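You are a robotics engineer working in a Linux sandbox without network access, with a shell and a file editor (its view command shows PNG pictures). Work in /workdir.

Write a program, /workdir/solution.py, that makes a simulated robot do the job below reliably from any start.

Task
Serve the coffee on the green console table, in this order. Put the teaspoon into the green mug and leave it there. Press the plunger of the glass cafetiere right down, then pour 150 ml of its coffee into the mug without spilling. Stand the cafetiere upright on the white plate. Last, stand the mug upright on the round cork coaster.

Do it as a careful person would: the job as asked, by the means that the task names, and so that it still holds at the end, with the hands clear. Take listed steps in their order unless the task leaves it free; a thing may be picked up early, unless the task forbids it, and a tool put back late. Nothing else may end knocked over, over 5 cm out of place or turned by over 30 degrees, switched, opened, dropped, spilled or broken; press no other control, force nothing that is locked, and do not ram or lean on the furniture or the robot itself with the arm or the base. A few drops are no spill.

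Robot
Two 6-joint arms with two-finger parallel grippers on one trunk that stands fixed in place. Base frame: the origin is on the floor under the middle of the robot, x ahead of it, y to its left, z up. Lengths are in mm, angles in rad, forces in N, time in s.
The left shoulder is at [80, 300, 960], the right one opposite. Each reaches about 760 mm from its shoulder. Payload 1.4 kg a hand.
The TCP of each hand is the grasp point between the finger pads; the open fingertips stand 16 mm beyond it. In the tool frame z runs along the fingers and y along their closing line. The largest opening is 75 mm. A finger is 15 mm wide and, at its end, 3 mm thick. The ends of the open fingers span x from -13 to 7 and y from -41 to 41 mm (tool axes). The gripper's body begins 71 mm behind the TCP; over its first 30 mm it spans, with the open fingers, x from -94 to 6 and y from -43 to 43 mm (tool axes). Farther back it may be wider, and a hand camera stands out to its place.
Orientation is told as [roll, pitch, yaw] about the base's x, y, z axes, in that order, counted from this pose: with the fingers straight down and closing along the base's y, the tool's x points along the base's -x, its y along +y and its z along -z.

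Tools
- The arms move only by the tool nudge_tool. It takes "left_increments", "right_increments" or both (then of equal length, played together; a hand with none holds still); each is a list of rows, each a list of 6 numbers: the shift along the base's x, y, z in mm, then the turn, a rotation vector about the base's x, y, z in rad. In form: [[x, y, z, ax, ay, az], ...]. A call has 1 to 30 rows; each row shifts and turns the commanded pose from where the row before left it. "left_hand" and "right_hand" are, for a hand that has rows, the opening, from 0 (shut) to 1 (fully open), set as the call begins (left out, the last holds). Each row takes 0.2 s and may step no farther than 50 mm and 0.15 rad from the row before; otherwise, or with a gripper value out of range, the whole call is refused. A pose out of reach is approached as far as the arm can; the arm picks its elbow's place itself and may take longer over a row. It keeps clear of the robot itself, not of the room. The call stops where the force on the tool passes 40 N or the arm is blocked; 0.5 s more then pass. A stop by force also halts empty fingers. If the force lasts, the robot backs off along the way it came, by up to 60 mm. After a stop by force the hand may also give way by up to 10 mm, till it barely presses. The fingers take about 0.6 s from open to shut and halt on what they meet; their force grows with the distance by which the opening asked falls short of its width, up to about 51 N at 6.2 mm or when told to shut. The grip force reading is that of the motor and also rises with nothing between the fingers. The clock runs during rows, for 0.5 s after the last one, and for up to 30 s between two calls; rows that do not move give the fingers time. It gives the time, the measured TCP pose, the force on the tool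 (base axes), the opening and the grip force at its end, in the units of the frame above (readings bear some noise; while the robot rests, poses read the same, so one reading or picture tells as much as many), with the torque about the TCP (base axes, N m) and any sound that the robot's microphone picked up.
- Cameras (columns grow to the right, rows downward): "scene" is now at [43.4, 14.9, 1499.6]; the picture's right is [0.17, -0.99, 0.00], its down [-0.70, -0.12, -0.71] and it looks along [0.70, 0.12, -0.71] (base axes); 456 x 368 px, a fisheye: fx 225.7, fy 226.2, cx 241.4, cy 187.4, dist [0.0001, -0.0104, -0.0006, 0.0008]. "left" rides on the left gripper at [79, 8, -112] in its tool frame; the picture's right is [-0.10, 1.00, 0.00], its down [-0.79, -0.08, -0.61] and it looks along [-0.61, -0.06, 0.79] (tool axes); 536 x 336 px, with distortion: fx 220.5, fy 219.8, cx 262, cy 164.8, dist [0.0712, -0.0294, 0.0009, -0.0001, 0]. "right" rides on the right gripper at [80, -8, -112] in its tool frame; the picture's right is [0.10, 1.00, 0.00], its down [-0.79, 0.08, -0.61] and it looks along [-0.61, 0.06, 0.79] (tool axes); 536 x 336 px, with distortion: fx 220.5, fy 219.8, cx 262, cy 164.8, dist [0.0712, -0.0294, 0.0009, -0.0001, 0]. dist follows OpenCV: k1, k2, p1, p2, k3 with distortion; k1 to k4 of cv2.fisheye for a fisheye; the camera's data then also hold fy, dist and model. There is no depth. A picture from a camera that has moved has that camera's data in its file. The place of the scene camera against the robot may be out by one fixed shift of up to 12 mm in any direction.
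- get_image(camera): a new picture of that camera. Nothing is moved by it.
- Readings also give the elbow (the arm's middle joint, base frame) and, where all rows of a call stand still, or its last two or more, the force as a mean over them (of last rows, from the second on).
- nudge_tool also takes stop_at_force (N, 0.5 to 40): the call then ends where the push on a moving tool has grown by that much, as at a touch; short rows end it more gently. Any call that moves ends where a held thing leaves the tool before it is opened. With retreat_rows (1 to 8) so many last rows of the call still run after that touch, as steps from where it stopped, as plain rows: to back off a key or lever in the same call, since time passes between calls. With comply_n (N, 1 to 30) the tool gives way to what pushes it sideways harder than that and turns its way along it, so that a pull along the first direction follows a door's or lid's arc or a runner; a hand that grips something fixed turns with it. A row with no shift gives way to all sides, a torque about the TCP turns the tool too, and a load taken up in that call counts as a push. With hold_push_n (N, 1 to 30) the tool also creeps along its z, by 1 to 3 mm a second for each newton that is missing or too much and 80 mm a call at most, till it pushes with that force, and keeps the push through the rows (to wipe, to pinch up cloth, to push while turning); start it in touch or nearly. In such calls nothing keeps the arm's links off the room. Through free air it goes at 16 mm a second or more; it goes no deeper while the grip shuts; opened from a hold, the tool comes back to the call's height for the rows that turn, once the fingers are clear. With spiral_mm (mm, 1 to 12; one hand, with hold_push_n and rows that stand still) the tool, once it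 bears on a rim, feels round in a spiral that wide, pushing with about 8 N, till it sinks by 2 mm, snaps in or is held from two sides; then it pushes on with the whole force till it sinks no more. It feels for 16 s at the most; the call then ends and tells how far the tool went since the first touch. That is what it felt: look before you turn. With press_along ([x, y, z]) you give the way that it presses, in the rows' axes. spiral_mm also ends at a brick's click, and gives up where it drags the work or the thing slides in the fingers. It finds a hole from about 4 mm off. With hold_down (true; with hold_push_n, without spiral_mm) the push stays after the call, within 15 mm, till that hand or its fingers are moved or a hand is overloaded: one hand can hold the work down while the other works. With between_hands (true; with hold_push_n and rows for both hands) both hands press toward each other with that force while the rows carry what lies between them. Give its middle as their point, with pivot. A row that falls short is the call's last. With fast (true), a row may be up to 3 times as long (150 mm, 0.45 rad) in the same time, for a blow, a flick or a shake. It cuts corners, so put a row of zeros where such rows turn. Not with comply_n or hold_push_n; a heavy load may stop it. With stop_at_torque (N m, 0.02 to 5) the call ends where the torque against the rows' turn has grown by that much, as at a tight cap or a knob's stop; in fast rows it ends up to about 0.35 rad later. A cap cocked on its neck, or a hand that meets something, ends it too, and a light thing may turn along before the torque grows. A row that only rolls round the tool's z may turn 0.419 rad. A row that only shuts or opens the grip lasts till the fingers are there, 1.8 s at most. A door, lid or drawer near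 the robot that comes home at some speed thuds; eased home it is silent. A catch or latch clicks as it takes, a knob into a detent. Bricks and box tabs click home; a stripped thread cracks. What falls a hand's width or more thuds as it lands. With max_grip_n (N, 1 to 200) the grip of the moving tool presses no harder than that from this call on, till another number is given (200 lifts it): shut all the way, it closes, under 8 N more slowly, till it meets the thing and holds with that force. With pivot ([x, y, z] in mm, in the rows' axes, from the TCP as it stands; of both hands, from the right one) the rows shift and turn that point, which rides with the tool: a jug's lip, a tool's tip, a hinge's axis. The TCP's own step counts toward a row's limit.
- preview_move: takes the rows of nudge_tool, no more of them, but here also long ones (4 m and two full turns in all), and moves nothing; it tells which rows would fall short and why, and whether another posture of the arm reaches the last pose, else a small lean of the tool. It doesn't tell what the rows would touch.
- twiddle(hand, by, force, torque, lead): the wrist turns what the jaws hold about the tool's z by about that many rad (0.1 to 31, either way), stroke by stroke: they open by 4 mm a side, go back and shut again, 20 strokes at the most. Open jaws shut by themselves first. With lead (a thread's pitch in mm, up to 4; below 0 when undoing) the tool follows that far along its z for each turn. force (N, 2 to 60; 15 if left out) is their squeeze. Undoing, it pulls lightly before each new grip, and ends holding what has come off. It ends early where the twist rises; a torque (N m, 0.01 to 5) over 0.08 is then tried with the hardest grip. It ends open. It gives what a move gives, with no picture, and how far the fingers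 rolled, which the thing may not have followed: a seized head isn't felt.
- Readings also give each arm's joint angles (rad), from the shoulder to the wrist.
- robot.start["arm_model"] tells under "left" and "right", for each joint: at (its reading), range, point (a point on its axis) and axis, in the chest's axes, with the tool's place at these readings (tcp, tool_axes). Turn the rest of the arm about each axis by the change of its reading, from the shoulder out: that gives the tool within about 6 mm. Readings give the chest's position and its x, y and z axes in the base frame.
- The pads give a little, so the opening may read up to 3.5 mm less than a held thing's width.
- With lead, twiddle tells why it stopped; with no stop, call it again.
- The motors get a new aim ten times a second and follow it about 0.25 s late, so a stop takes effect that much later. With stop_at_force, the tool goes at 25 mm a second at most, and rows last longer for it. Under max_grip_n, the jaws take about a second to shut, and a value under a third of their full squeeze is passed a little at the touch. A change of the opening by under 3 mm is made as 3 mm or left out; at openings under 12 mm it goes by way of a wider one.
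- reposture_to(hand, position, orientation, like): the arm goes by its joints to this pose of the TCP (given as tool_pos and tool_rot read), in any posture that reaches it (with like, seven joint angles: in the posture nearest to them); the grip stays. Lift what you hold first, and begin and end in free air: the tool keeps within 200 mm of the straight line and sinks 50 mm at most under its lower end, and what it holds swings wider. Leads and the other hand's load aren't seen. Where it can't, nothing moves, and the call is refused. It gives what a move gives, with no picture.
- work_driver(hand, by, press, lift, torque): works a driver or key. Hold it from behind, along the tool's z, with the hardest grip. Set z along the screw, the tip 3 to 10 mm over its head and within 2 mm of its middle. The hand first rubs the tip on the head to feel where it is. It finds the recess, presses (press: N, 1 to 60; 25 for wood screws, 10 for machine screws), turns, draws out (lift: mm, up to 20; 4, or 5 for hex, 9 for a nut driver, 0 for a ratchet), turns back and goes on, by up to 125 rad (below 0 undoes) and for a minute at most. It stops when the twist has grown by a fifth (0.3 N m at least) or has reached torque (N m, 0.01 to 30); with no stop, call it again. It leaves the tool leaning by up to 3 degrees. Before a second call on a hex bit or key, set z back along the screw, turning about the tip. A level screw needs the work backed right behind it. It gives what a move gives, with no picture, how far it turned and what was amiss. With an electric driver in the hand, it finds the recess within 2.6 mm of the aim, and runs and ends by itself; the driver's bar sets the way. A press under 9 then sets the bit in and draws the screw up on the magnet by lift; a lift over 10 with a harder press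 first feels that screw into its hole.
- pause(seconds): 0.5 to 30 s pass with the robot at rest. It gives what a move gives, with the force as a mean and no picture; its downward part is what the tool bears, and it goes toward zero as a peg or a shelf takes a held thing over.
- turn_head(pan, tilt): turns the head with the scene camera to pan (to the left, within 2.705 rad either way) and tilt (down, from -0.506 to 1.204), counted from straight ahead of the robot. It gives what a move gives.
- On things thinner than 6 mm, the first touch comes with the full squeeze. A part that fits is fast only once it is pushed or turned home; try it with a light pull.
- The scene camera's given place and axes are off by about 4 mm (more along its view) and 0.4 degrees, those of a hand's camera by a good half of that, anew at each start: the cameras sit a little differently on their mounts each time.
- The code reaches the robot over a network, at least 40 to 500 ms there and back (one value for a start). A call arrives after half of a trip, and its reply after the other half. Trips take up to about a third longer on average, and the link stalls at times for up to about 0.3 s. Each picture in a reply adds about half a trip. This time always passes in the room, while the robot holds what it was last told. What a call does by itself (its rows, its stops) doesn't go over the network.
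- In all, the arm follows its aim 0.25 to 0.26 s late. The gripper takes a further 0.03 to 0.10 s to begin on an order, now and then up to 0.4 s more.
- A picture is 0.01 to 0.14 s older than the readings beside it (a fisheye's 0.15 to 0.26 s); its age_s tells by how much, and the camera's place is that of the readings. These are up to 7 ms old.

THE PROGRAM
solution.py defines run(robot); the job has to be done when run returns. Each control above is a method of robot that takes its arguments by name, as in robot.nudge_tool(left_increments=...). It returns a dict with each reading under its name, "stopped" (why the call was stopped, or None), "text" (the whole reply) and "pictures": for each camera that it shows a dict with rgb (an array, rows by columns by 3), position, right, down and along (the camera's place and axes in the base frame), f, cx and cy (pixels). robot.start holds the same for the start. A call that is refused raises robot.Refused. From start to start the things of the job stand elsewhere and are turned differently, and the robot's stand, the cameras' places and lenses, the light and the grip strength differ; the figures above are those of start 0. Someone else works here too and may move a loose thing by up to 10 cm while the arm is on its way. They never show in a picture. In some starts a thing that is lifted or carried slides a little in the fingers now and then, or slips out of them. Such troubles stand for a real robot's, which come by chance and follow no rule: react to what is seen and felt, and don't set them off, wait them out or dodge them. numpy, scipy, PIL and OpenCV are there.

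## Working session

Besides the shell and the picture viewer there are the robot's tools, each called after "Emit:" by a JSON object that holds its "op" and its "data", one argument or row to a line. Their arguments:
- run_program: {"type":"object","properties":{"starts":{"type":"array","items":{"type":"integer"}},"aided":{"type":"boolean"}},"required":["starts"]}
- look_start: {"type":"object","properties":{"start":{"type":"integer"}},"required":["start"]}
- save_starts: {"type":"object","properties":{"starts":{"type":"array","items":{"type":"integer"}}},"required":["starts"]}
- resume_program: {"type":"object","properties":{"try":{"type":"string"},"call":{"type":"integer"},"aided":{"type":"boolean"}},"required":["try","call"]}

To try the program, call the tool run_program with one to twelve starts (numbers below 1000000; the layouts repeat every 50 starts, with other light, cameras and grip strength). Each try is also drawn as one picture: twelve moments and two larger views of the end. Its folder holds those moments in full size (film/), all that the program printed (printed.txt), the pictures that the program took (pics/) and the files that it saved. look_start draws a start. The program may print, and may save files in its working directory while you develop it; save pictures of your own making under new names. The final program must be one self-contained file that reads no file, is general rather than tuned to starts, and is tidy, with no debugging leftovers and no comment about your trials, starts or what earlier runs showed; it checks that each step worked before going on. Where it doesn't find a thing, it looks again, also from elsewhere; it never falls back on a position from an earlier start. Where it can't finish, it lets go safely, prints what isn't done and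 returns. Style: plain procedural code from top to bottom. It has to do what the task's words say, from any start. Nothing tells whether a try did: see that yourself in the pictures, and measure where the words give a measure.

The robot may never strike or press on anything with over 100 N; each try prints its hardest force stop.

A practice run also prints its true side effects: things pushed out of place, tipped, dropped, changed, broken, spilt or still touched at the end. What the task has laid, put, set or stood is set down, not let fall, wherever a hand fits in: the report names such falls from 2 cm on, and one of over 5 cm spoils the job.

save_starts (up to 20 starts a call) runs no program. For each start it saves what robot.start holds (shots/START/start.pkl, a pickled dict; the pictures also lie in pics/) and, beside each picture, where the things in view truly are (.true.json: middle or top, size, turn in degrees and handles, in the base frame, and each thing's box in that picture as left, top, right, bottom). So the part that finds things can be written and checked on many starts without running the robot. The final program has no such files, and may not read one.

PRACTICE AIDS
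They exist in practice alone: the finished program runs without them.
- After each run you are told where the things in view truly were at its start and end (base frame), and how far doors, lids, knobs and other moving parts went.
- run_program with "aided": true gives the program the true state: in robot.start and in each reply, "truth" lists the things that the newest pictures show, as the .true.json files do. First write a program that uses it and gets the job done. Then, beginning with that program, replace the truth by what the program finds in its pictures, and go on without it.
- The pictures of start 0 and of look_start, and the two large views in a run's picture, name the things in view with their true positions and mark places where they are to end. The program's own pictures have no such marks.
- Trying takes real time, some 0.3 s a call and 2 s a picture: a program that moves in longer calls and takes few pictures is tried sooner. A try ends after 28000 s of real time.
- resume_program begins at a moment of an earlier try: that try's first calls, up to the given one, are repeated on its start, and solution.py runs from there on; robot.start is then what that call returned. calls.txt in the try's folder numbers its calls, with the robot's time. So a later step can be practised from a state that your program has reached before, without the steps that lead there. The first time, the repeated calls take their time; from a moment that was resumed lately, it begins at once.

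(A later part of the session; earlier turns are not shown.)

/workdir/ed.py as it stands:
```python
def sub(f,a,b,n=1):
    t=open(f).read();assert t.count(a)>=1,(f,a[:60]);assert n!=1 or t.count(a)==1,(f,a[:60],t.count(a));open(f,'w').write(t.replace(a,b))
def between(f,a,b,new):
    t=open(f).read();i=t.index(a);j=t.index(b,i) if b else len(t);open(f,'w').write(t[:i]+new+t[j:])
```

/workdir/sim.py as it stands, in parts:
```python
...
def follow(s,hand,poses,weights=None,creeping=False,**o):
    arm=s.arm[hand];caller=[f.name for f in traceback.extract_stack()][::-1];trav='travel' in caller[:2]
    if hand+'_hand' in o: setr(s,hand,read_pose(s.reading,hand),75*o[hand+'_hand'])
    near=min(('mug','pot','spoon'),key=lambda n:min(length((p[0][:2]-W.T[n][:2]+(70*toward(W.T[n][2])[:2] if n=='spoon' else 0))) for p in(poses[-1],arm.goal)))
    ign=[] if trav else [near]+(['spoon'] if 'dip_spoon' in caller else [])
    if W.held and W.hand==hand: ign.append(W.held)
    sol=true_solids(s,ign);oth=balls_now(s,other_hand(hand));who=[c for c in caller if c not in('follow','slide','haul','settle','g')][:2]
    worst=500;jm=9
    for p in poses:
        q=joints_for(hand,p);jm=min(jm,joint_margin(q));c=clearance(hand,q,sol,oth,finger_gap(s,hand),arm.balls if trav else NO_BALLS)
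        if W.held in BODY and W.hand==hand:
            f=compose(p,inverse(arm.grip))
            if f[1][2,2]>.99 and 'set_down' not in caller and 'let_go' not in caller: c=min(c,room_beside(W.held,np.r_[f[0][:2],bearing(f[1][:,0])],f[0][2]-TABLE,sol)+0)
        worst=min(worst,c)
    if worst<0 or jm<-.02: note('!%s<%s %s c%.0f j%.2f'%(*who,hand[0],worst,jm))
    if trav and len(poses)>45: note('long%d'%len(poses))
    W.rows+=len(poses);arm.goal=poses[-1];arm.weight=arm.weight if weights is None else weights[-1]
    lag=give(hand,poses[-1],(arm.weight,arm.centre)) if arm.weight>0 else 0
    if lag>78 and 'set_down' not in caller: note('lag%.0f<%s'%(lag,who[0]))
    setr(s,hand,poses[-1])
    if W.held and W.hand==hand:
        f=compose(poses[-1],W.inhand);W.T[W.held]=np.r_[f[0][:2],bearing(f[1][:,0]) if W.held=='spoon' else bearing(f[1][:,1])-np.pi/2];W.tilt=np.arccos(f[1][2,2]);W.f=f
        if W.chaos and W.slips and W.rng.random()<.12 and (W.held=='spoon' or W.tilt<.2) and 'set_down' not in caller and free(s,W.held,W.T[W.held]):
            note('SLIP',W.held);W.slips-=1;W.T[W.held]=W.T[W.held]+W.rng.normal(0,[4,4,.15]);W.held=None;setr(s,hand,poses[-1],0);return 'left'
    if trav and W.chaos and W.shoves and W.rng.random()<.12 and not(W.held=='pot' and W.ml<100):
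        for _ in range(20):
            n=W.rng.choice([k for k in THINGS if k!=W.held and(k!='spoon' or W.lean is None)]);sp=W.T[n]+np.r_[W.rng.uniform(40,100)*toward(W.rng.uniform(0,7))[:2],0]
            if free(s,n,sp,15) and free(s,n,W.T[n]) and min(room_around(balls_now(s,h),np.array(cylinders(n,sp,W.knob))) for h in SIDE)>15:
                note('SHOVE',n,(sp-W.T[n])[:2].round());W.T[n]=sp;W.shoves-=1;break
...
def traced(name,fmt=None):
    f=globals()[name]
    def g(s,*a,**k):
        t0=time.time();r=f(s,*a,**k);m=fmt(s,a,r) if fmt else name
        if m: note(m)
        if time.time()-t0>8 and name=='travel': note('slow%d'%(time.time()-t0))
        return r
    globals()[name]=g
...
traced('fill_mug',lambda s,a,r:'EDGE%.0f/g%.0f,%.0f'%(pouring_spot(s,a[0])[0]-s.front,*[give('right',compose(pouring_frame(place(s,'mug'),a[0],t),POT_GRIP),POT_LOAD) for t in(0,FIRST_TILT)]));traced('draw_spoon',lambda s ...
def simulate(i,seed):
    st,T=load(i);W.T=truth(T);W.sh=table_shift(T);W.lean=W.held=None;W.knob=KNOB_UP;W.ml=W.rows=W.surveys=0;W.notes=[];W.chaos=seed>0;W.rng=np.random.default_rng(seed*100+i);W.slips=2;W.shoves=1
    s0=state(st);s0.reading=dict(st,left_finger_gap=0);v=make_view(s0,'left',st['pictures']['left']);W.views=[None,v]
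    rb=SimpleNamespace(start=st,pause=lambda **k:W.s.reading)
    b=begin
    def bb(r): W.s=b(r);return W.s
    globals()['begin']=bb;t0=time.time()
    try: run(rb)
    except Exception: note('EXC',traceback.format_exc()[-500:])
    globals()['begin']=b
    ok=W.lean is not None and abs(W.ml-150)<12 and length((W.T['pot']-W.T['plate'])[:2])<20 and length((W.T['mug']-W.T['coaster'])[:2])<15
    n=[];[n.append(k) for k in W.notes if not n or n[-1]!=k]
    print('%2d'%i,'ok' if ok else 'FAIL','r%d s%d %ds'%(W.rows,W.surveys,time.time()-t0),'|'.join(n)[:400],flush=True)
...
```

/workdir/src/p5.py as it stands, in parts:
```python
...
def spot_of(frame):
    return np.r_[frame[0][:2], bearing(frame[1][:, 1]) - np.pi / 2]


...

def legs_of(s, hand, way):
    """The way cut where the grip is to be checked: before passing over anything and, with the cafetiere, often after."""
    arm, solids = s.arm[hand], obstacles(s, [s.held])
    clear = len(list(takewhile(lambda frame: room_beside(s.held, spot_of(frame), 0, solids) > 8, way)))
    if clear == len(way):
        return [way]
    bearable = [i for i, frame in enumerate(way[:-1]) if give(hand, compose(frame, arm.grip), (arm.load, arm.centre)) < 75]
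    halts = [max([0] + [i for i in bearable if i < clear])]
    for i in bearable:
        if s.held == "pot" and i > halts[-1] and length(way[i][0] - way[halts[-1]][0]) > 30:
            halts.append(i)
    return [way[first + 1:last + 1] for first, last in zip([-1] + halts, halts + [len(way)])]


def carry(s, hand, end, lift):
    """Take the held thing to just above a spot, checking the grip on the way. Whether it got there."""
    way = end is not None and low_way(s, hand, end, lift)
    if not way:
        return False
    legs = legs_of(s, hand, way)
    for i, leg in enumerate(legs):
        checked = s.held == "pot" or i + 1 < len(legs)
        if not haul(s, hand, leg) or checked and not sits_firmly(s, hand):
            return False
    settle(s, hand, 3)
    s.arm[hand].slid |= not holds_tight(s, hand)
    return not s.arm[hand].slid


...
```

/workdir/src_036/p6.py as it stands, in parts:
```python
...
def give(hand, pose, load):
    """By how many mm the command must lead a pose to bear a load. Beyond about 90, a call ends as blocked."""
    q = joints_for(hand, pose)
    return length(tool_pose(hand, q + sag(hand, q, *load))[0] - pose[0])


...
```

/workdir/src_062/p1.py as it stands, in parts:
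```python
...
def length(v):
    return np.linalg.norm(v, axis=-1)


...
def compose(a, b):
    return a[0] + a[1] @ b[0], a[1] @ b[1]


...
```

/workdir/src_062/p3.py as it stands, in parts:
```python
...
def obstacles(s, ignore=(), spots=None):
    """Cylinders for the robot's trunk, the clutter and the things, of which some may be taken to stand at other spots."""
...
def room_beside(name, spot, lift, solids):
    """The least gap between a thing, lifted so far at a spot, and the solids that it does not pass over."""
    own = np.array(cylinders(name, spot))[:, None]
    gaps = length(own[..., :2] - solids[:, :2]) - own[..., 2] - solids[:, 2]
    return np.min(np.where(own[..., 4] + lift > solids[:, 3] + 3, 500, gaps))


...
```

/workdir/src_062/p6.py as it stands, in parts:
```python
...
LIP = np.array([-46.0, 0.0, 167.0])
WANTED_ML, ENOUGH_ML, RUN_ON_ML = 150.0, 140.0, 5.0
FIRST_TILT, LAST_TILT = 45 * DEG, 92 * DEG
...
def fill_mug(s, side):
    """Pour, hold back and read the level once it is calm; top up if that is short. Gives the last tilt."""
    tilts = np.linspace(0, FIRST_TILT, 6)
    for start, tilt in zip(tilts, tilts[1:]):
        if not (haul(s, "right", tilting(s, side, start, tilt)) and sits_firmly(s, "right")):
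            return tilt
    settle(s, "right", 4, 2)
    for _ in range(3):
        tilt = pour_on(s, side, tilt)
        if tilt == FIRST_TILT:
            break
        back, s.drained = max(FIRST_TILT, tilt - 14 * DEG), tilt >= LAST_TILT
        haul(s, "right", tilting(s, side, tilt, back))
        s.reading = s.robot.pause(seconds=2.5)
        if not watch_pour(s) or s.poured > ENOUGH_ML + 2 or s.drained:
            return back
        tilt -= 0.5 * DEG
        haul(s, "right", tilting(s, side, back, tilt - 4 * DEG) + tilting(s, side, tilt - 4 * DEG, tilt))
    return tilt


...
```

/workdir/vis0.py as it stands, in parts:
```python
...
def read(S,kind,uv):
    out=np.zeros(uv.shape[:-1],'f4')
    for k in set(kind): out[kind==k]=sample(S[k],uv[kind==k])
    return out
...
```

```bash
cd /workdir; cat > e.py <<'E'
from ed import *
f='src/p5.py'
between(f,'def legs_of(s, hand, way):','def carry(','''def legs_of(s, hand, way):
    """The way cut where the grip is to be checked: before passing over anything and, with the cafetiere, often after.

    There is no halt where the load bends the wrist so far that the call might end as blocked.
    """
    arm, solids = s.arm[hand], obstacles(s, [s.held])
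    clear = len(list(takewhile(lambda frame: room_beside(s.held, spot_of(frame), 0, solids) > 8, way)))
    if clear == len(way):
        return [way]
    bearable = [i for i, frame in enumerate(way[:-1]) if give(hand, compose(frame, arm.grip), (arm.load, arm.centre)) < 66]
    halts = [i for i in bearable if i < max(clear, 1)][-1:]
    for i in bearable:
        if s.held == "pot" and i >= clear and all(length(way[i][0] - way[halt][0]) > 30 for halt in halts):
            halts.append(i)
    return [way[first + 1:last + 1] for first, last in zip([-1] + halts, halts + [len(way)])]


''')
f='src/p6.py'
sub(f,'150.0, 140.0, 5.0','150.0, 140.0, 8.0')
sub(f,'s.poured > ENOUGH_ML + 2 or','s.poured > ENOUGH_ML or')
sub('sim.py','if lag>78 and','if lag>66 and')
sub('sim.py',"def simulate(i,seed):","traced('legs_of',lambda s,a,r:s.held=='pot' and 'legs%s'%[len(k) for k in r])\ndef simulate(i,seed):")
E
PYTHONPATH=/workdir python e.py; export OMP_NUM_THREADS=1 OPENBLAS_NUM_THREADS=1; (timeout 560 python sim.py "range(0,50,2)" > o1.txt &  timeout 560 python sim.py "range(1,50,2)" > o2.txt; wait); cat o1.txt o2.txt | sort -n | sed -E 's/\|?(P|R)[0-9.]+//g; s/\|?(relay|move[0-9.]+|tw-?[0-9]+!?)//g' | cut -c1-150
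```

```text
 0 ok r757 s7 11s |EDGE109/g58,57|pl-40|legs[9, 2, 2, 2]
 1 ok r741 s7 9s |lag71<pour_coffee|lag69<fill_mug|lag67<fill_mug|EDGE154/g69,58|lag71<pour_coffee|pl-50|legs[9, 2, 2, 2]
 2 ok r1114 s11 39s Pinf|Pinf|EDGE84/g61,61|pl-40|legs[9, 2, 1, 1, 1, 1]
 3 ok r837 s8 13s |EDGE84/g61,61|pl-40|legs[1, 8, 2, 2, 2]
 4 ok r842 s8 10s |EDGE59/g58,56|pl-40|legs[1, 9, 2, 2, 1]
 5 ok r921 s9 16s |EDGE84/g61,61|pl-40|legs[9, 2, 1, 1, 1, 1]
 6 ok r748 s7 9s |EDGE133/g62,52|pl-40|legs[1, 8, 2, 2, 2]
 7 ok r848 s8 15s |EDGE84/g61,61|pl-40|legs[1, 8, 2, 2, 2]
 8 ok r891 s9 15s |EDGE81/g54,61|pl-40|legs[2, 7, 2, 2, 2]
 9 ok r763 s7 14s |EDGE109/g59,57|pl-50|legs[1, 8, 2, 2, 2]
10 ok r748 s7 8s |EDGE195/g64,63|pl-50|legs[9, 2, 2, 2]
11 ok r856 s8 17s |EDGE109/g59,57|pl-50|legs[1, 8, 2, 2, 2]
12 ok r793 s7 10s |EDGE137/g64,53|pl-40|legs[1, 8, 3, 2, 1]
13 ok r833 s8 22s |EDGE109/g59,57|pl-50|legs[9, 2, 1, 1, 1, 1]
14 ok r848 s8 20s |EDGE84/g61,61|pl-50|legs[9, 2, 2, 2]
15 ok r738 s7 8s |EDGE136/g63,53|pl-40|legs[1, 8, 3, 2, 1]
16 ok r858 s8 18s |EDGE88/g64,53|pl-50|legs[9, 2, 2, 2]
17 ok r854 s8 16s |EDGE84/g61,61|pl-40|legs[1, 8, 2, 2, 2]
18 ok r800 s8 10s |EDGE120/g59,58|pl-40|legs[1, 8, 2, 2, 2]
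19 ok r942 s9 31s |EDGE84/g61,61|pl-40|legs[9, 2, 1, 1, 1, 1]
20 ok r927 s9 16s |EDGE84/g61,60|pl-40|legs[1, 9, 2, 2, 1]
21 ok r845 s8 13s |EDGE84/g61,61|pl-50|legs[9, 2, 2, 2]
22 ok r882 s9 26s |EDGE109/g59,57|pl-40|legs[1, 8, 2, 2, 2]
23 ok r739 s7 10s |EDGE59/g58,56|pl-40|legs[9, 2, 1, 1, 1, 1]
24 ok r944 s9 21s |EDGE84/g61,61|pl-40|legs[9, 2, 2, 2]
25 ok r777 s7 10s |EDGE84/g61,61|pl-50|legs[1, 9, 2, 2, 1]
26 ok r879 s9 16s |EDGE109/g58,56|pl-50|legs[9, 2, 1, 1, 1, 1]
27 ok r707 s7 10s |EDGE106/g50,57|pl-40|legs[2, 7, 2, 2, 2]
28 ok r751 s7 8s |EDGE111/g61,50|pl-50|legs[9, 2, 2, 2]
29 ok r745 s7 9s |EDGE84/g61,60|pl-40|legs[1, 9, 2, 2, 1]|!carry<stand_on l c95 j-0.05
30 ok r835 s8 10s |EDGE84/g61,61|pl-40|legs[1, 9, 2, 2, 1]
31 ok r832 s8 10s |EDGE84/g61,61|pl-40|legs[1, 8, 2, 2, 2]
32 ok r916 s9 11s |EDGE84/g61,61|pl-50|legs[9, 2, 1, 1, 1, 1]
33 ok r833 s8 17s |EDGE109/g59,57|pl-50|legs[9, 2, 2, 2]
34 ok r929 s9 12s |EDGE84/g61,61|pl-40|legs[1, 9, 2, 2, 1]
35 ok r829 s8 10s |EDGE109/g58,56|pl-40|legs[9, 2, 2, 2]
36 ok r908 s9 17s |EDGE109/g58,56|pl-50|legs[9, 2, 1, 1, 1, 1]
37 ok r723 s7 6s |EDGE109/g58,56|pl-40|legs[1, 8, 2, 2, 2]
38 ok r823 s8 15s |EDGE84/g61,61|pl-50|legs[9, 2, 2, 2]
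39 ok r889 s9 9s |EDGE109/g58,57|pl-40|legs[9, 2, 2, 2]
40 ok r792 s8 14s |EDGE81/g54,61|pl-40|legs[2, 9, 2, 2]
41 ok r1008 s10 32s Pinf|EDGE109/g59,57|pl-40|legs[1, 8, 2, 2, 2]
42 ok r815 s8 22s |EDGE109/g59,57|pl-40|legs[1, 8, 2, 2, 2]
43 ok r1022 s10 21s draw1|EDGE84/g61,61|pl-50|legs[9, 2, 1, 1, 1, 1]
44 ok r856 s8 13s Pinf|EDGE84/g61,60|pl-40|legs[9, 2, 1, 1, 1, 1]
45 ok r842 s8 11s |EDGE84/g61,61|pl-40|legs[1, 9, 2, 2, 1]
46 ok r889 s9 25s |EDGE81/g54,61|pl-40|legs[9, 2, 1, 1, 1, 1]
47 ok r813 s8 11s |EDGE109/g58,57|pl-40|legs[1, 8, 2, 2, 2]
48 ok r820 s8 6s |lag66<fill_mug|lag67<fill_mug|EDGE134/g64,63|pl-50|legs[1, 8, 2, 2, 2]
49 ok r908 s9 17s |EDGE109/g58,57|pl-40|legs[1, 8, 2, 2, 2]
```

```bash
cd /workdir; sed -n 1,58p src/p1.py; sed -n 1,245p src/p4.py
```

```text
"""Serve coffee: spoon into the mug, press the plunger, pour 150 ml, cafetiere onto the plate, mug onto the coaster.

Lengths are in mm and angles in rad. A pose is a pair (position, rotation matrix) in the base frame.
"""
from itertools import product, takewhile
from types import SimpleNamespace

import cv2
import numpy as np
from scipy.ndimage import grey_opening, map_coordinates
from scipy.sparse.csgraph import dijkstra
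from scipy.spatial.transform import Rotation

DEG = np.pi / 180
EX, EY, UP = LEVEL = np.eye(3)
TABLE = 912.0
SIDE = {"left": 1.0, "right": -1.0}


# ---------------------------------------------------------------- geometry

def length(v):
    return np.linalg.norm(v, axis=-1)


def unit(v):
    return v / (length(v)[..., None] + 1e-9)


def ramp(x, zero, one):
    return np.clip((x - zero) / (one - zero), 0, 1)


def wrap(angle):
    return (angle + np.pi) % (2 * np.pi) - np.pi


def by_cost(plans):
    """Plans (cost, ...), the cheapest first."""
    return sorted(plans, key=lambda plan: plan[0])


def cheapest(plans):
    """The cheapest of some plans (cost, what); (inf, None) if none has a finite cost."""
    return by_cost([(np.inf, None), *plans])[0]


def toward(angle):
    """Level unit vectors with these bearings."""
    return np.stack([np.cos(angle), np.sin(angle), np.zeros_like(angle)], -1)


def bearing(v):
    return np.arctan2(v[..., 1], v[..., 0])


def spin(vector):
    """Rotation matrix of a rotation vector."""


# ---------------------------------------------------------------- looking

CAMERAS = ("scene", "left", "right")
MATS = {"plate": "pot", "coaster": "mug"}       # and what is to stand on them
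MAT_TOP, MAT_REACH = 6.0, {"plate": 160.0, "coaster": 60.0}


def take(s, camera):
    return make_view(s, camera, s.robot.get_image(camera=camera)["pictures"][camera])


def floor_at(s, spot):
    """The height of what a thing would stand on at a spot."""
    return TABLE + MAT_TOP * any(length(spot[:2] - place(s, mat)[:2]) < 38 for mat in s.known.intersection(MATS))


def frame_at(s, spot, lift=0.0):
    return np.r_[spot[:2], floor_at(s, spot) + lift], spin(UP * spot[2])


def level_stances(s, name):
    """(middle, reach, height, slant) of where and how a thing may stand: on the table, or on its plate or coaster."""
    return [((540, 0), (220, 540), TABLE, LEVEL)] + [(place(s, mat), (40, 40), TABLE + MAT_TOP, LEVEL)
                                                     for mat in MATS if MATS[mat] == name and ("scene", mat) in s.seen]


def leaning_stances(s):
    """The same for the cafetiere, should it have slid onto the plate's rim."""
    return [(place(s, "plate") + out * way, (45, 45), TABLE + height, spin(lean * DEG * np.cross(UP, way)))
            for out, height, lean in ((65, 13, -8), (120, 4, 5), (120, 11, 12)) for way in toward(np.arange(8) * np.pi / 4)]


def best_stance(s, views, name, stances):
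    """(evidence, spot, height, slant) of the stance in which a thing shows best."""
    finds = []
    for middle, reach, s.base[name], s.slant[name] in stances:
        spot = search(s, views, name, middle, reach)
        finds.append((scores(s, views, name, outline(s, name), spot[None])[0], spot, s.base[name], s.slant[name]))
    return max(finds, key=lambda find: find[0])


def locate(s, views, name):
    """Search the whole table for a thing. A plate or coaster that shows nowhere clearly may be covered where it just was."""
    s.known.discard(name)
    covered = name in MATS and ("scene", name) in s.seen and length((place(s, MATS[name]) - place(s, name))[:2]) < MAT_REACH[name]
    find = best_stance(s, views, name, level_stances(s, name))
    if name == "pot" and s.poured and find[0] < 30:
        leaning = best_stance(s, views, name, leaning_stances(s))
        find = leaning if leaning[0] > 1.2 * find[0] else find
    evidence, spot, s.base[name], s.slant[name] = find
    if support(s, views, name, spot) > ENOUGH_SUPPORT[name] and evidence > ENOUGH_EVIDENCE[name]:
        if name in BODY and s.slant[name] is LEVEL:
            s.base[name] = floor_at(s, spot)
        s.x[SLOT[name]] = spot
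        forget(s, name)
    elif not covered:
        return
    s.known.add(name)


def has_gone(s, views, name, share):
    """Whether these views show a thing's place, but only this share of the contrast that it had there before."""
    found = np.hstack([contrasts(s, view, name, outline(s, name), s.x[None, SLOT[name]]) for view in views])[0]
    before = np.hstack([s.seen[view.name, name] for view in views])
    shown = np.isfinite(found + before)
    enough = before[shown].sum() > max(3.0, 0.3 * np.nansum(s.seen["scene", name]))
    return enough and found[shown].sum() < share * before[shown].sum()


def find_clutter(s, view):
    """The x of the table's front edge, and tall cylinders for whatever else stands where its bare wood ends at the back."""
    camera, xs, ys = camera_pose(view, s.x), np.arange(280, 921, 5.0), np.arange(-680, 680, 5.0)
    points = np.stack(np.broadcast_arrays(xs, ys[:, None], TABLE), -1)
    wood = sample(view, WOOD, project(view, camera, points))
    table, other = wood > 0.5, wood < 0.5
    for x, y, radius, top, _ in (part for name in s.known for part in cylinders(name, s.x[SLOT[name]], s.knob)):
        local, eye = points - [x, y, 0], camera[0] - [x, y, 0]
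        table |= length(local[..., :2]) < radius + 10
        other &= ~table & ~behind_cylinder(local, eye, radius + 10, top + 10)
    front, (right, left) = np.argmax(table.mean(0) > 0.4), np.flatnonzero(table.sum(1) > 30)[[0, -1]]
    other = grey_opening(other, (7, 7))
    other[:, :front + 8] = other[:right + 4] = other[left - 3:] = False
    foot = np.where(other.any(1), xs[np.argmax(other, 1)], xs[-1])
    foot = grey_opening(foot, 101).reshape(-1, 8).min(1)        # it goes on where the things hide it
    if len(s.clutter):
        foot = np.minimum(foot, s.clutter[:, 0] - 35)
    return xs[front], np.array([(x + 35, y, 35, TABLE + 240, 0) for x, y in zip(foot, ys[4::8])])


def at_rest(s, hand):
    return length(true_pose(s, hand)[0] - rest_pose(hand)[0]) < 40


def rest(s, hand):
    if not at_rest(s, hand):
        travel(s, hand, rest_pose(hand), gap=0)


def survey(s):
    """With both hands out of the way, find the things that have been handled, have gone or are not known yet."""
    wanted = [name for name in THINGS if name != "spoon" or s.lean is None]
    for pan in (0.0, 0.25, -0.25):
        for hand in SIDE:
            if pan > 0:
                travel(s, hand, peering_pose(hand))
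            else:
                rest(s, hand)
        if pan != s.pan:
            s.reading, s.pan = s.robot.turn_head(pan=pan, tilt=0.8), pan
        s.views = views = [take(s, camera) for camera in CAMERAS]
        s.known -= {name for name in s.known if name in s.handled or (pan == 0 and has_gone(s, views, name, 0.7))}
        s.handled, lost = set(), [name for name in wanted if name not in s.known]
        for name in lost:
            if name in ("mug", "plate", "coaster"):     # plain to see, so they can first set the cameras right
                locate(s, views[:1], name)
        cov = s.cov
        for view in views:
            refine(s, view, sorted(s.known))
        s.cov = cov                                     # the same pictures are used again, and count once
        for name in lost:
            if name in ("mug", "pot", "spoon") or name not in s.known:
                locate(s, views, name)
        for view in views + s.first_views:
            refine(s, view, sorted(s.known))
        s.first_views = []
        for view, name in product(views, s.known):
            s.seen[view.name, name] = contrasts(s, view, name, outline(s, name), s.x[None, SLOT[name]])[0]
        if s.known.issuperset(wanted):
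            s.front, s.clutter = find_clutter(s, views[0])
            break
    for hand in SIDE:
        rest(s, hand)
    return s.known.issuperset(THINGS[:4])


def undisturbed(s):
    """Whether the cameras that have not moved since the survey still show the things where they were."""
    views = [take(s, camera) for camera in CAMERAS if camera == "scene" or at_rest(s, camera)]
    for name in sorted(s.known):
        found_again = length(place(s, name) - s.missed.get(name, 0)) < 10       # so it was only hidden, as it may be now
        if has_gone(s, views, name, 0.4) and not found_again:
            s.missed[name] = place(s, name)
            return False
    return True


def has_moved(s, name):
    """Whether a thing clearly shows better somewhere near its place than there; if so, that becomes its place."""
    views, old = [take(s, camera) for camera in CAMERAS], s.x[SLOT[name]].copy()
    new = search(s, views, name, old, (115, 115))
    before, now = scores(s, views, name, outline(s, name), np.array([old, new]))
    if length((new - old)[:2]) < 15 or now < before + 3 or support(s, views, name, new) < ENOUGH_SUPPORT[name]:
        return False
    s.x[SLOT[name]] = new
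    forget(s, name)
    return True


def measure(s, view, name):
    """Set the estimate by a close picture of a thing. False if that does not show it where it was."""
    before = s.x, s.cov
    for joints, strictness in ((0.4 * DEG, 1.0), (1.8 * DEG, 1.4)):
        doubt(s, view.name, [joints] * 6)
        doubt(s, name, [2.5, 2.5, 3 * DEG])
        refine(s, view, sorted(s.known))
        if support(s, [view], name, s.x[SLOT[name]]) > strictness * ENOUGH_SUPPORT[name]:
            return True
        s.x, s.cov = before
    s.handled.add(name)
    return False


def bare_table(s, middle, radius):
    """Whether the last survey showed bare wood round a place, as far as the things let it be seen."""
    camera = camera_pose(s.views[0], s.x)
    points = np.r_[middle[:2], TABLE] + np.vstack([r * radius * toward(np.arange(12) * np.pi / 6) for r in (0.5, 1.0)])
    wood = sample(s.views[0], WOOD, project(s.views[0], camera, points))
    return np.mean(np.nan_to_num(wood) + hidden_by_others(s, None, points, camera[0]) > 0.5) > 0.85


def ease(hand, poses, solids, gap, room=15.0, load=(0.0, UP), other=None):
    """1 if the arm takes all these poses with joint range and room to spare, falling to 0 where either runs out."""
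    joints = [joints_for(hand, pose) for pose in poses]
    spare = min(joint_margin(q) for q in joints) / 0.2
    if spare > 0 and load[0]:
        spare = min(spare, 0.5 + min(joint_margin(q + sag(hand, q, *load)) for q in joints) / 0.1)
    if spare <= 0:
        return spare
    other = RESTING_ARM[other_hand(hand)] if other is None else other
    return min(1.0, spare, min(clearance(hand, q, solids, other, gap) for q in joints) / room)


def close_in(s, hand, name, grip, standoffs, gap):
    """Come up to a grip (in the thing's frame), measuring the thing from each standoff (a shift of that grip)."""
    for i, shift in enumerate(standoffs):
        pose = compose(thing_pose(s, name), shifted(grip, shift))
        stopped = slide(s, hand, pose, 15) if i else travel(s, hand, pose, gap)
        if stopped or not undisturbed(s) or not measure(s, take(s, hand), name):
            return False
    return True


def drawn_back(hand, pose, retreat):
    """A pose shifted in the tool's axes, and turned toward the line of the arm as far as the joints' range calls for."""
    point = pose[0] + pose[1] @ retreat
    off_line = wrap(bearing(point - shoulder(hand)) - bearing(pose[1][:, 2]))
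    ends = [(point, spin(UP * share * off_line) @ pose[1]) for share in np.linspace(0, 0.4, 9)]
    return next((end for end in ends if joint_margin(joints_for(hand, end)) > 0), ends[0])


def let_go(s, hand, gap, retreat):
    """Open the fingers and draw the hand back by a shift in the tool's axes."""
    arm = s.arm[hand]
    s.handled |= {s.held} - {None}
    s.held, arm.balls = None, NO_BALLS
    follow(s, hand, [arm.goal if pose_error(s, hand) < 25 else true_pose(s, hand)], [0.0])
    set_fingers(s, hand, gap)
    clear = drawn_back(hand, arm.goal, retreat)
    if slide(s, hand, clear, 15):
        rest(s, other_hand(hand))
        slide(s, hand, clear, 15)


# ---------------------------------------------------------------- looking into the mug

MUG_FLOOR, MUG_BORE = 9.5, 38.8


def peeping_pose(s, best_sight, other=None):
    """A pose in which the left hand, rolled on its side, has its camera look into the mug along about this bearing."""
    mug, solids, view, best = place(s, "mug"), obstacles(s), s.views[1], (-np.inf, None)
    rim = mug + circle(50, 100, GREEN, 12)[:, :3]
    for sight, out, pitch, rise in product(np.arange(-70, 21, 10) * DEG, (125, 145, 170), np.arange(18, 43, 6) * DEG, (1.6, 1.3)):
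        axes = aim(sight - 31 * DEG, pitch, -np.pi / 2)
        pose = mug - out * toward(sight) + (65 + rise * out) * UP - axes @ s.mount["left"][0], axes
        merit = 2 * min(pitch, 0.6) + rise - abs(sight - best_sight) - out / 100
        if merit + 3 > best[0] and np.isfinite(sample(view, LIGHT, project(view, compose(pose, view.mount), rim))).all():
            spare = ease("left", [pose], solids, 0, 30, other=other)
            if spare > 0.2 and merit + 3 * spare > best[0]:
                best = (merit + 3 * spare, pose)
    return best[1]
```

```bash
cd /workdir; sed -n 313,510p src/p4.py; ./build.sh; awk 'length>125{print FILENAME": "FNR": "length}' src/p[1-9].py | tr '\n' ' '; python -m pyflakes solution.py 2>&1 | head; python - <<'E'
import ast,re
src=open('/workdir/solution.py').read();t=ast.parse(src)
names=[]
for n in t.body:
    if isinstance(n,ast.FunctionDef): names.append(n.name)
    elif isinstance(n,ast.Assign): names+=[k.id for g in n.targets for k in ast.walk(g) if isinstance(k,ast.Name)]
    elif isinstance(n,(ast.Import,ast.ImportFrom)): names+=[a.asname or a.name for a in n.names]
print([n for n in names if len(re.findall(r'\b'+n+r'\b',src))<2])
E
```

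```text
# ---------------------------------------------------------------- the spoon

SPOON_GAP, DIP_DEPTH = 26.0, 112.0
SPOON_TIP = np.array([22.0, 0.0, 9.0])


def spoon_grip(flip, slant, cant, at_end):
    """A pinch on the stem, or on its very end; unflipped, the bowl is on the side of the hand's camera."""
    axes = spin(EX * cant) @ spin(EY * slant) @ spin(EX * np.pi) @ spin(UP * np.pi * flip)
    along = -101 if at_end else min(-86 + (abs(cant) + 0.4 * abs(slant)) / DEG, -64)        # the stem arches up to the bowl
    pinch = along * EX + 5 * abs(np.sin(slant)) * UP
    return pinch - axes @ [1, 0, 16], axes


def spoon_standoff(grip):
    return 30 * grip[1][:, 0] - 35 * grip[1][:, 2] + 15 * UP


def pinch_ease(hand, frame, grip, solids):
    poses = [compose(frame, shifted(grip, shift)) for shift in (0 * UP, 25 * UP, spoon_standoff(grip))]
    return ease(hand, poses, solids, SPOON_GAP)


def spoon_grips(slants, cants, at_end=False):
    """(cost, hand, grip) for pinches with these slants and cants in degrees; the plain one is the safest."""
    return [((slant / 40) ** 2 + (cant / 16) ** 2, hand, spoon_grip(flip, slant * DEG, cant * DEG, at_end))
            for hand, flip, slant, cant in product(SIDE, (0, 1), slants, cants)]


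def spoon_picks(s):
    """The (cost, hand, grip) that can take the spoon, the handiest first."""
    solids, frame, found = obstacles(s, ["spoon"]), thing_pose(s, "spoon"), []
    for cost, hand, grip in spoon_grips(range(-40, 41, 10), range(-18, 19, 6)):
        spare = pinch_ease(hand, frame, grip, solids)
        if spare > 0.15:
            found.append((cost + 1 - spare, hand, grip))
    return by_cost(found)


def spoon_dip(s, hand, grip):
    """(cost, pose): the tool pose that stands the spoon in the mug, leaning away from the robot or to its left."""
    mug, balls, best = place(s, "mug"), hand_balls(SPOON_GAP), (np.inf, None)
    solids, rim = obstacles(s, ["mug", "spoon"]), np.array(cylinders("mug", s.x[SLOT["mug"]]))
    for lean, tilt, twirl in product(range(-60, 121, 15), (18, 11), range(0, 360, 15)):
        axes = spin(UP * lean * DEG) @ spin(EY * (90 + tilt) * DEG) @ spin(EX * twirl * DEG)
        tcp, tool = compose((mug - 10 * toward(lean * DEG) + 12 * UP - axes @ SPOON_TIP, axes), grip)
        cost = ((lean - 15) / 70) ** 2 + (18 - tilt) / 14
        if cost > best[0] or joint_margin(joints_for(hand, (tcp, tool))) < 0:
            continue
        lift = max(0, 3 - room_around(np.c_[tcp + balls[:, :3] @ tool.T, balls[:, 3]], rim))
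        pose, cost = (tcp + lift * UP, tool), cost + (lift / 8) ** 2
        if lift < 14 and cost < best[0]:
            spare = ease(hand, [pose, shifted(pose, DIP_DEPTH * UP)], solids, SPOON_GAP)
            if spare > 0.15 and cost + 2 * (1 - spare) < best[0]:
                best = (cost + 2 * (1 - spare), pose)
    return best


def best_pick(s, picks):
    """(cost, hand, grip) of the pick after which the spoon goes into the mug most easily."""
    best = (np.inf, None, None)
    for cost, hand, grip in picks:
        if cost < best[0]:
            best = by_cost([best, (cost + spoon_dip(s, hand, grip)[0], hand, grip)])[0]
    return best


def best_relay(s, picks):
    """(cost, hand, grip, frame): by which of these picks and where to lay the spoon, so that it is easy to take for the mug."""
    solids, now, spots = obstacles(s, ["spoon"]), s.x[SLOT["spoon"]], []
    dips = by_cost((cost + spoon_dip(s, hand, grip)[0], hand, grip) for cost, hand, grip in spoon_grips((-20, 0, 20), [0]))
    for x, y, angle in product(range(390, 661, 30), range(-300, 401, 35), np.arange(-180, 180, 20) * DEG):
        frame = (np.array([x, y, TABLE]), spin(UP * angle))
        along, outlook = frame[0] + np.outer([10, -30, -70, -110], frame[1][:, 0]), 9.0      # where no grip will do
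        if room_around(np.c_[along, [30] * 4], solids) > 0:
            for cost, hand, grip in dips:
                spare = pinch_ease(hand, frame, grip, solids) if cost < outlook else 0
                outlook = min(outlook, cost + 2 * (1 - spare)) if spare > 0.3 else outlook
            spots.append((length(frame[0][:2] - now[:2]) / 300 + abs(wrap(angle - now[2])) / 5 + outlook, frame, along))
    best = (np.inf, None, None, None)
    for cost, frame, along in by_cost(spots):
        if picks and cost + picks[0][0] < best[0] and all(bare_table(s, point - 20 * EX, 40) for point in along):
            for own, hand, grip in picks[:60]:
                if cost + own < best[0] and pinch_ease(hand, frame, grip, solids) > 0.3:
                    best = (cost + own, hand, grip, frame)
    return best


def holds_spoon(s, hand):
    if finger_gap(s, hand) > 0.5:
        return True
    let_go(s, hand, SPOON_GAP, -40 * UP)
    return False


def pinch_spoon(s, hand, grip):
    """Pinch the stem with the fingertips on the table. Whether they have it."""
    if not close_in(s, hand, "spoon", grip, [spoon_standoff(grip)], SPOON_GAP):
        return False
    pose = compose(thing_pose(s, "spoon"), grip)
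    slide(s, hand, shifted(pose, 16 * UP), 15)
    settle(s, hand)
    slide(s, hand, shifted(pose, -10 * UP), 5)
    set_fingers(s, hand, 0)
    s.known.discard("spoon")
    along = np.outer([-110, -50, -25, 0], EX) + 7 * UP
    s.held, s.arm[hand].balls = "spoon", np.c_[(along - grip[0]) @ grip[1], [8, 10, 10, 22]]
    return holds_spoon(s, hand)


def pick_spoon(s, hand, grip):
    """Pinch the stem and lift it a little. Whether the hand has it."""
    if not pinch_spoon(s, hand, grip):
        return False
    slide(s, hand, shifted(compose(thing_pose(s, "spoon"), grip), 25 * UP), 10)
    return holds_spoon(s, hand)


def draw_spoon(s):
    """Draw a spoon that lies too far off nearer along the table, by the end of its stem. False if no hand can."""
    solids, frame, plans = obstacles(s, ["spoon"]), thing_pose(s, "spoon"), []
    shifts = [-far * frame[1][:, 0] for far in range(0, 141, 20)]
    shifts = list(takewhile(lambda shift: shift[0] <= 0 and bare_table(s, frame[0] + shift - 150 * frame[1][:, 0], 20), shifts))
    for cost, hand, grip in spoon_grips(range(-50, 51, 10), range(-12, 13, 6), True):
        eases = list(takewhile(lambda spare: spare > 0.15, (pinch_ease(hand, shifted(frame, shift), grip, solids) for shift in shifts)))
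        if len(eases) > 1:
            plans.append((cost + 1 - min(eases) - 0.2 * len(eases), (hand, grip, shifts[len(eases) - 1])))
    if not plans:
        return False
    hand, grip, shift = cheapest(plans)[1]
    if pinch_spoon(s, hand, grip):
        pose = compose(thing_pose(s, "spoon"), grip)
        follow(s, hand, [shifted(pose, -2 * UP)] + line(pose, shifted(pose, shift), 10))
        let_go(s, hand, SPOON_GAP, -50 * UP)
    return True


def lay_spoon(s, hand, grip, frame):
    """Lay the spoon that the hand holds down in a frame or, if the way there is barred, back where it lay."""
    for pose in (compose(frame, grip), compose(thing_pose(s, "spoon"), grip)):
        stopped = travel(s, hand, shifted(pose, 30 * UP))
        if not holds_spoon(s, hand):
            return
        if not stopped:
            slide(s, hand, shifted(pose, -3 * UP), 8)
            break
    let_go(s, hand, SPOON_GAP, -50 * UP)


def dip_spoon(s, hand, grip):
    """Stand the spoon that the hand holds in the mug; if the hand cannot get there, lay the spoon down again."""
    for _ in range(3):
        pose = spoon_dip(s, hand, grip)[1]
        if pose is None:
            break
        stopped = travel(s, hand, shifted(pose, DIP_DEPTH * UP))
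        if not holds_spoon(s, hand):
            return
        if not (has_moved(s, "mug") or stopped):
            slide(s, hand, pose, 12)
            settle(s, hand, 4)
            s.put_at = bearing(-compose(pose, inverse(grip))[1][:, 0]) - yaw(s, "mug")
            let_go(s, hand, SPOON_GAP, 15 * pose[1][2] - 70 * UP)
            return
    lay_spoon(s, hand, grip, best_relay(s, [(0.0, hand, grip)])[3] or thing_pose(s, "spoon"))


def spoon_into_mug(s):
    """One attempt at standing the spoon in the mug, or at laying it or moving the mug so that the next attempt can."""
    if "spoon" in s.known:
        picks = spoon_picks(s)
        if not (picks and picks[0][0] < 1.2 + s.detours) and draw_spoon(s):
            return False
        cost, hand, grip = best_pick(s, picks)
        relay = best_relay(s, picks) if cost > 3.5 else (np.inf,)
        if relay[0] + 1.0 + s.detours < min(cost, 10.0):
            if pick_spoon(s, *relay[1:3]):
                s.detours += 1
                lay_spoon(s, *relay[1:])
            return False
        if cost > 5.0 + 3 * s.detours:
            s.detours, stem = s.detours + 1, place(s, "spoon") - 70 * toward(yaw(s, "spoon"))
            move_mug(s, best_mug_move(s, [(stem[0] - back, stem[1], 70, TABLE + 100, 0) for back in (0, 70)]))
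            return False
        if not pick_spoon(s, hand, grip):
            return False
        dip_spoon(s, hand, grip)
        rest(s, "right")
    return any(peep(s, sight) and s.lean is not None for sight in (-20 * DEG, -60 * DEG))
1958 solution.py
src/p2.py: 222: 130 src/p3.py: 193: 131 src/p4.py: 47: 130 src/p4.py: 235: 130 src/p4.py: 272: 126 src/p4.py: 381: 128 src/p4.py: 435: 128 src/p4.py: 437: 136 src/p5.py: 97: 129 src/p9.py: 9: 165 src/p9.py: 10: 194 src/p9.py: 15: 145 
python3.13: No module named pyflakes
[]
```

```bash
cd /workdir; awk 'length>120{print FILENAME":"FNR": "$0}' src/p[1-9].py
```

```text
src/p2.py:125: DRIFT = np.r_[[0.2 * DEG] * 12, [0.0] * 12, [0.5] * 3, [0.0] * 3, [0.4, 0.4, 0.5 * DEG] * 5]     # from picture to picture
src/p2.py:198:                      ramp(red, 0.23, 0.05) * ramp(bright, 0.1, 0.3) * (1 - green), ramp(bright, 0.7, 0.15) * (1 - green),
src/p2.py:222:                 outlines.append(project(view, camera, ball[:3] + (ball[3] + 6) * ring @ [across, np.cross(sight, across), sight]))
src/p2.py:283:         spots = spots[spots[:, 0] < np.maximum(np.interp(spots[:, 1], s.clutter[:, 1], s.clutter[:, 0]) - 45, xs[0] + 1)]
src/p2.py:284:     spots = spots[np.argsort(-scores(s, views, name, rows[rows[:, 11] > 0][::2], spots))[:min(60, 10 + len(spots) // 25)]]
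src/p2.py:385:     """The shift (of about this spread) that lays a part of a thing in this pose on a picture, and its edges' strength."""
src/p3.py:30:         for command in line(arm.command, tool_pose(hand, np.clip(q, JOINT_LOW - LEEWAY, JOINT_HIGH + LEEWAY)), 49, 0.149):
src/p3.py:103:     """Cylinders for the robot's trunk, the clutter and the things, of which some may be taken to stand at other spots."""
src/p3.py:168:     """The joint angles, row by row, of the shortest clear way between two ends by any of these stops; None if none is."""
src/p3.py:193:     nearest = min(start[0][0], goal[0][0], s.front + 30) - 20 if len(carried) else 150       # what is carried stays over the table
src/p4.py:32:             for out, height, lean in ((65, 13, -8), (120, 4, 5), (120, 11, 12)) for way in toward(np.arange(8) * np.pi / 4)]
src/p4.py:45:     """Search the whole table for a thing. A plate or coaster that shows nowhere clearly may be covered where it just was."""
src/p4.py:47:     covered = name in MATS and ("scene", name) in s.seen and length((place(s, MATS[name]) - place(s, name))[:2]) < MAT_REACH[name]
src/p4.py:73:     """The x of the table's front edge, and tall cylinders for whatever else stands where its bare wood ends at the back."""
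src/p4.py:142:         found_again = length(place(s, name) - s.missed.get(name, 0)) < 10       # so it was only hidden, as it may be now
src/p4.py:206:     """A pose shifted in the tool's axes, and turned toward the line of the arm as far as the joints' range calls for."""
src/p4.py:235:     for sight, out, pitch, rise in product(np.arange(-70, 21, 10) * DEG, (125, 145, 170), np.arange(18, 43, 6) * DEG, (1.6, 1.3)):
src/p4.py:239:         if merit + 3 > best[0] and np.isfinite(sample(view, LIGHT, project(view, compose(pose, view.mount), rim))).all():
src/p4.py:272:     streak = np.nan_to_num(2 * on_rings(LIGHT, radii) - on_rings(LIGHT, radii, steps) - on_rings(LIGHT, radii, -steps)).max(0)
src/p4.py:292:     if rise[peak] * darkness[peak] < (0.19 if volumes[peak] < s.poured + 60 else 0.3):      # a leap needs a clearer edge
src/p4.py:322:     along = -101 if at_end else min(-86 + (abs(cant) + 0.4 * abs(slant)) / DEG, -64)        # the stem arches up to the bowl
src/p4.py:381:     """(cost, hand, grip, frame): by which of these picks and where to lay the spoon, so that it is easy to take for the mug."""
src/p4.py:383:     dips = by_cost((cost + spoon_dip(s, hand, grip)[0], hand, grip) for cost, hand, grip in spoon_grips((-20, 0, 20), [0]))
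src/p4.py:435:     shifts = list(takewhile(lambda shift: shift[0] <= 0 and bare_table(s, frame[0] + shift - 150 * frame[1][:, 0], 20), shifts))
src/p4.py:437:         eases = list(takewhile(lambda spare: spare > 0.15, (pinch_ease(hand, shifted(frame, shift), grip, solids) for shift in shifts)))
src/p5.py:23:     solids = np.vstack([obstacles(s, ["pot"]), cylinders("pot", np.r_[middle, pot_yaw])[3:], [*middle, 50, TABLE + 182, 0]])
src/p5.py:72:     plans = [(knob_ease(s, hand, heading, pitch, yaw(s, "pot")) - 0.2 * abs(heading - headings.mean()), hand, heading, pitch)
src/p5.py:97:     return min(ease("right", poses, solids, POT_GAP, 10), ease("right", [shifted(poses[-1], 25 * UP)], solids, 12, 10, POT_LOAD))
src/p5.py:162:     """Note that a hand has gripped a thing, whose weight (at a centre in its frame) will tip it a little in the fingers."""
src/p5.py:186:     """See by the hand's camera how the mug hangs in the fingers, and allow for that at its foot. Gives how far it slid."""
src/p5.py:226:     """Lead the held thing through frames, taking up its weight first. False if the arm did not follow or the grip gives."""
src/p5.py:273:     bearable = [i for i, frame in enumerate(way[:-1]) if give(hand, compose(frame, arm.grip), (arm.load, arm.centre)) < 66]
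src/p6.py:99:     """Note how full the mug is and where the knob is over it. False if either does not show or the cafetiere has slid."""
src/p6.py:159:         spot = np.r_[(place(s, "plate") - 5 * toward(angle))[:2], angle]        # its foot hangs a little toward the handle
src/p9.py:9:                         handled=set(), held=None, seen={}, missed={}, base=dict.fromkeys(THINGS, TABLE), slant=dict.fromkeys(THINGS, LEVEL), knob=KNOB_UP, lean=None,
src/p9.py:10:                         put_at=np.nan, peeped=None, poured=0.0, drained=False, regrips=0, detours=0, pan=None, front=np.inf, clutter=np.zeros((0, 5)), views=[], first_views=[], mount={}, arm={})
src/p9.py:15:                                       centre=np.zeros(3), grip=None, planned=None, home=None, view=None, squeeze=0.0, slid=False, balls=NO_BALLS)
src/p9.py:40:     steps = [(spoon_into_mug, 8, "the teaspoon is not in the mug"), (press_plunger, 6, "the plunger is not pressed down"),
```

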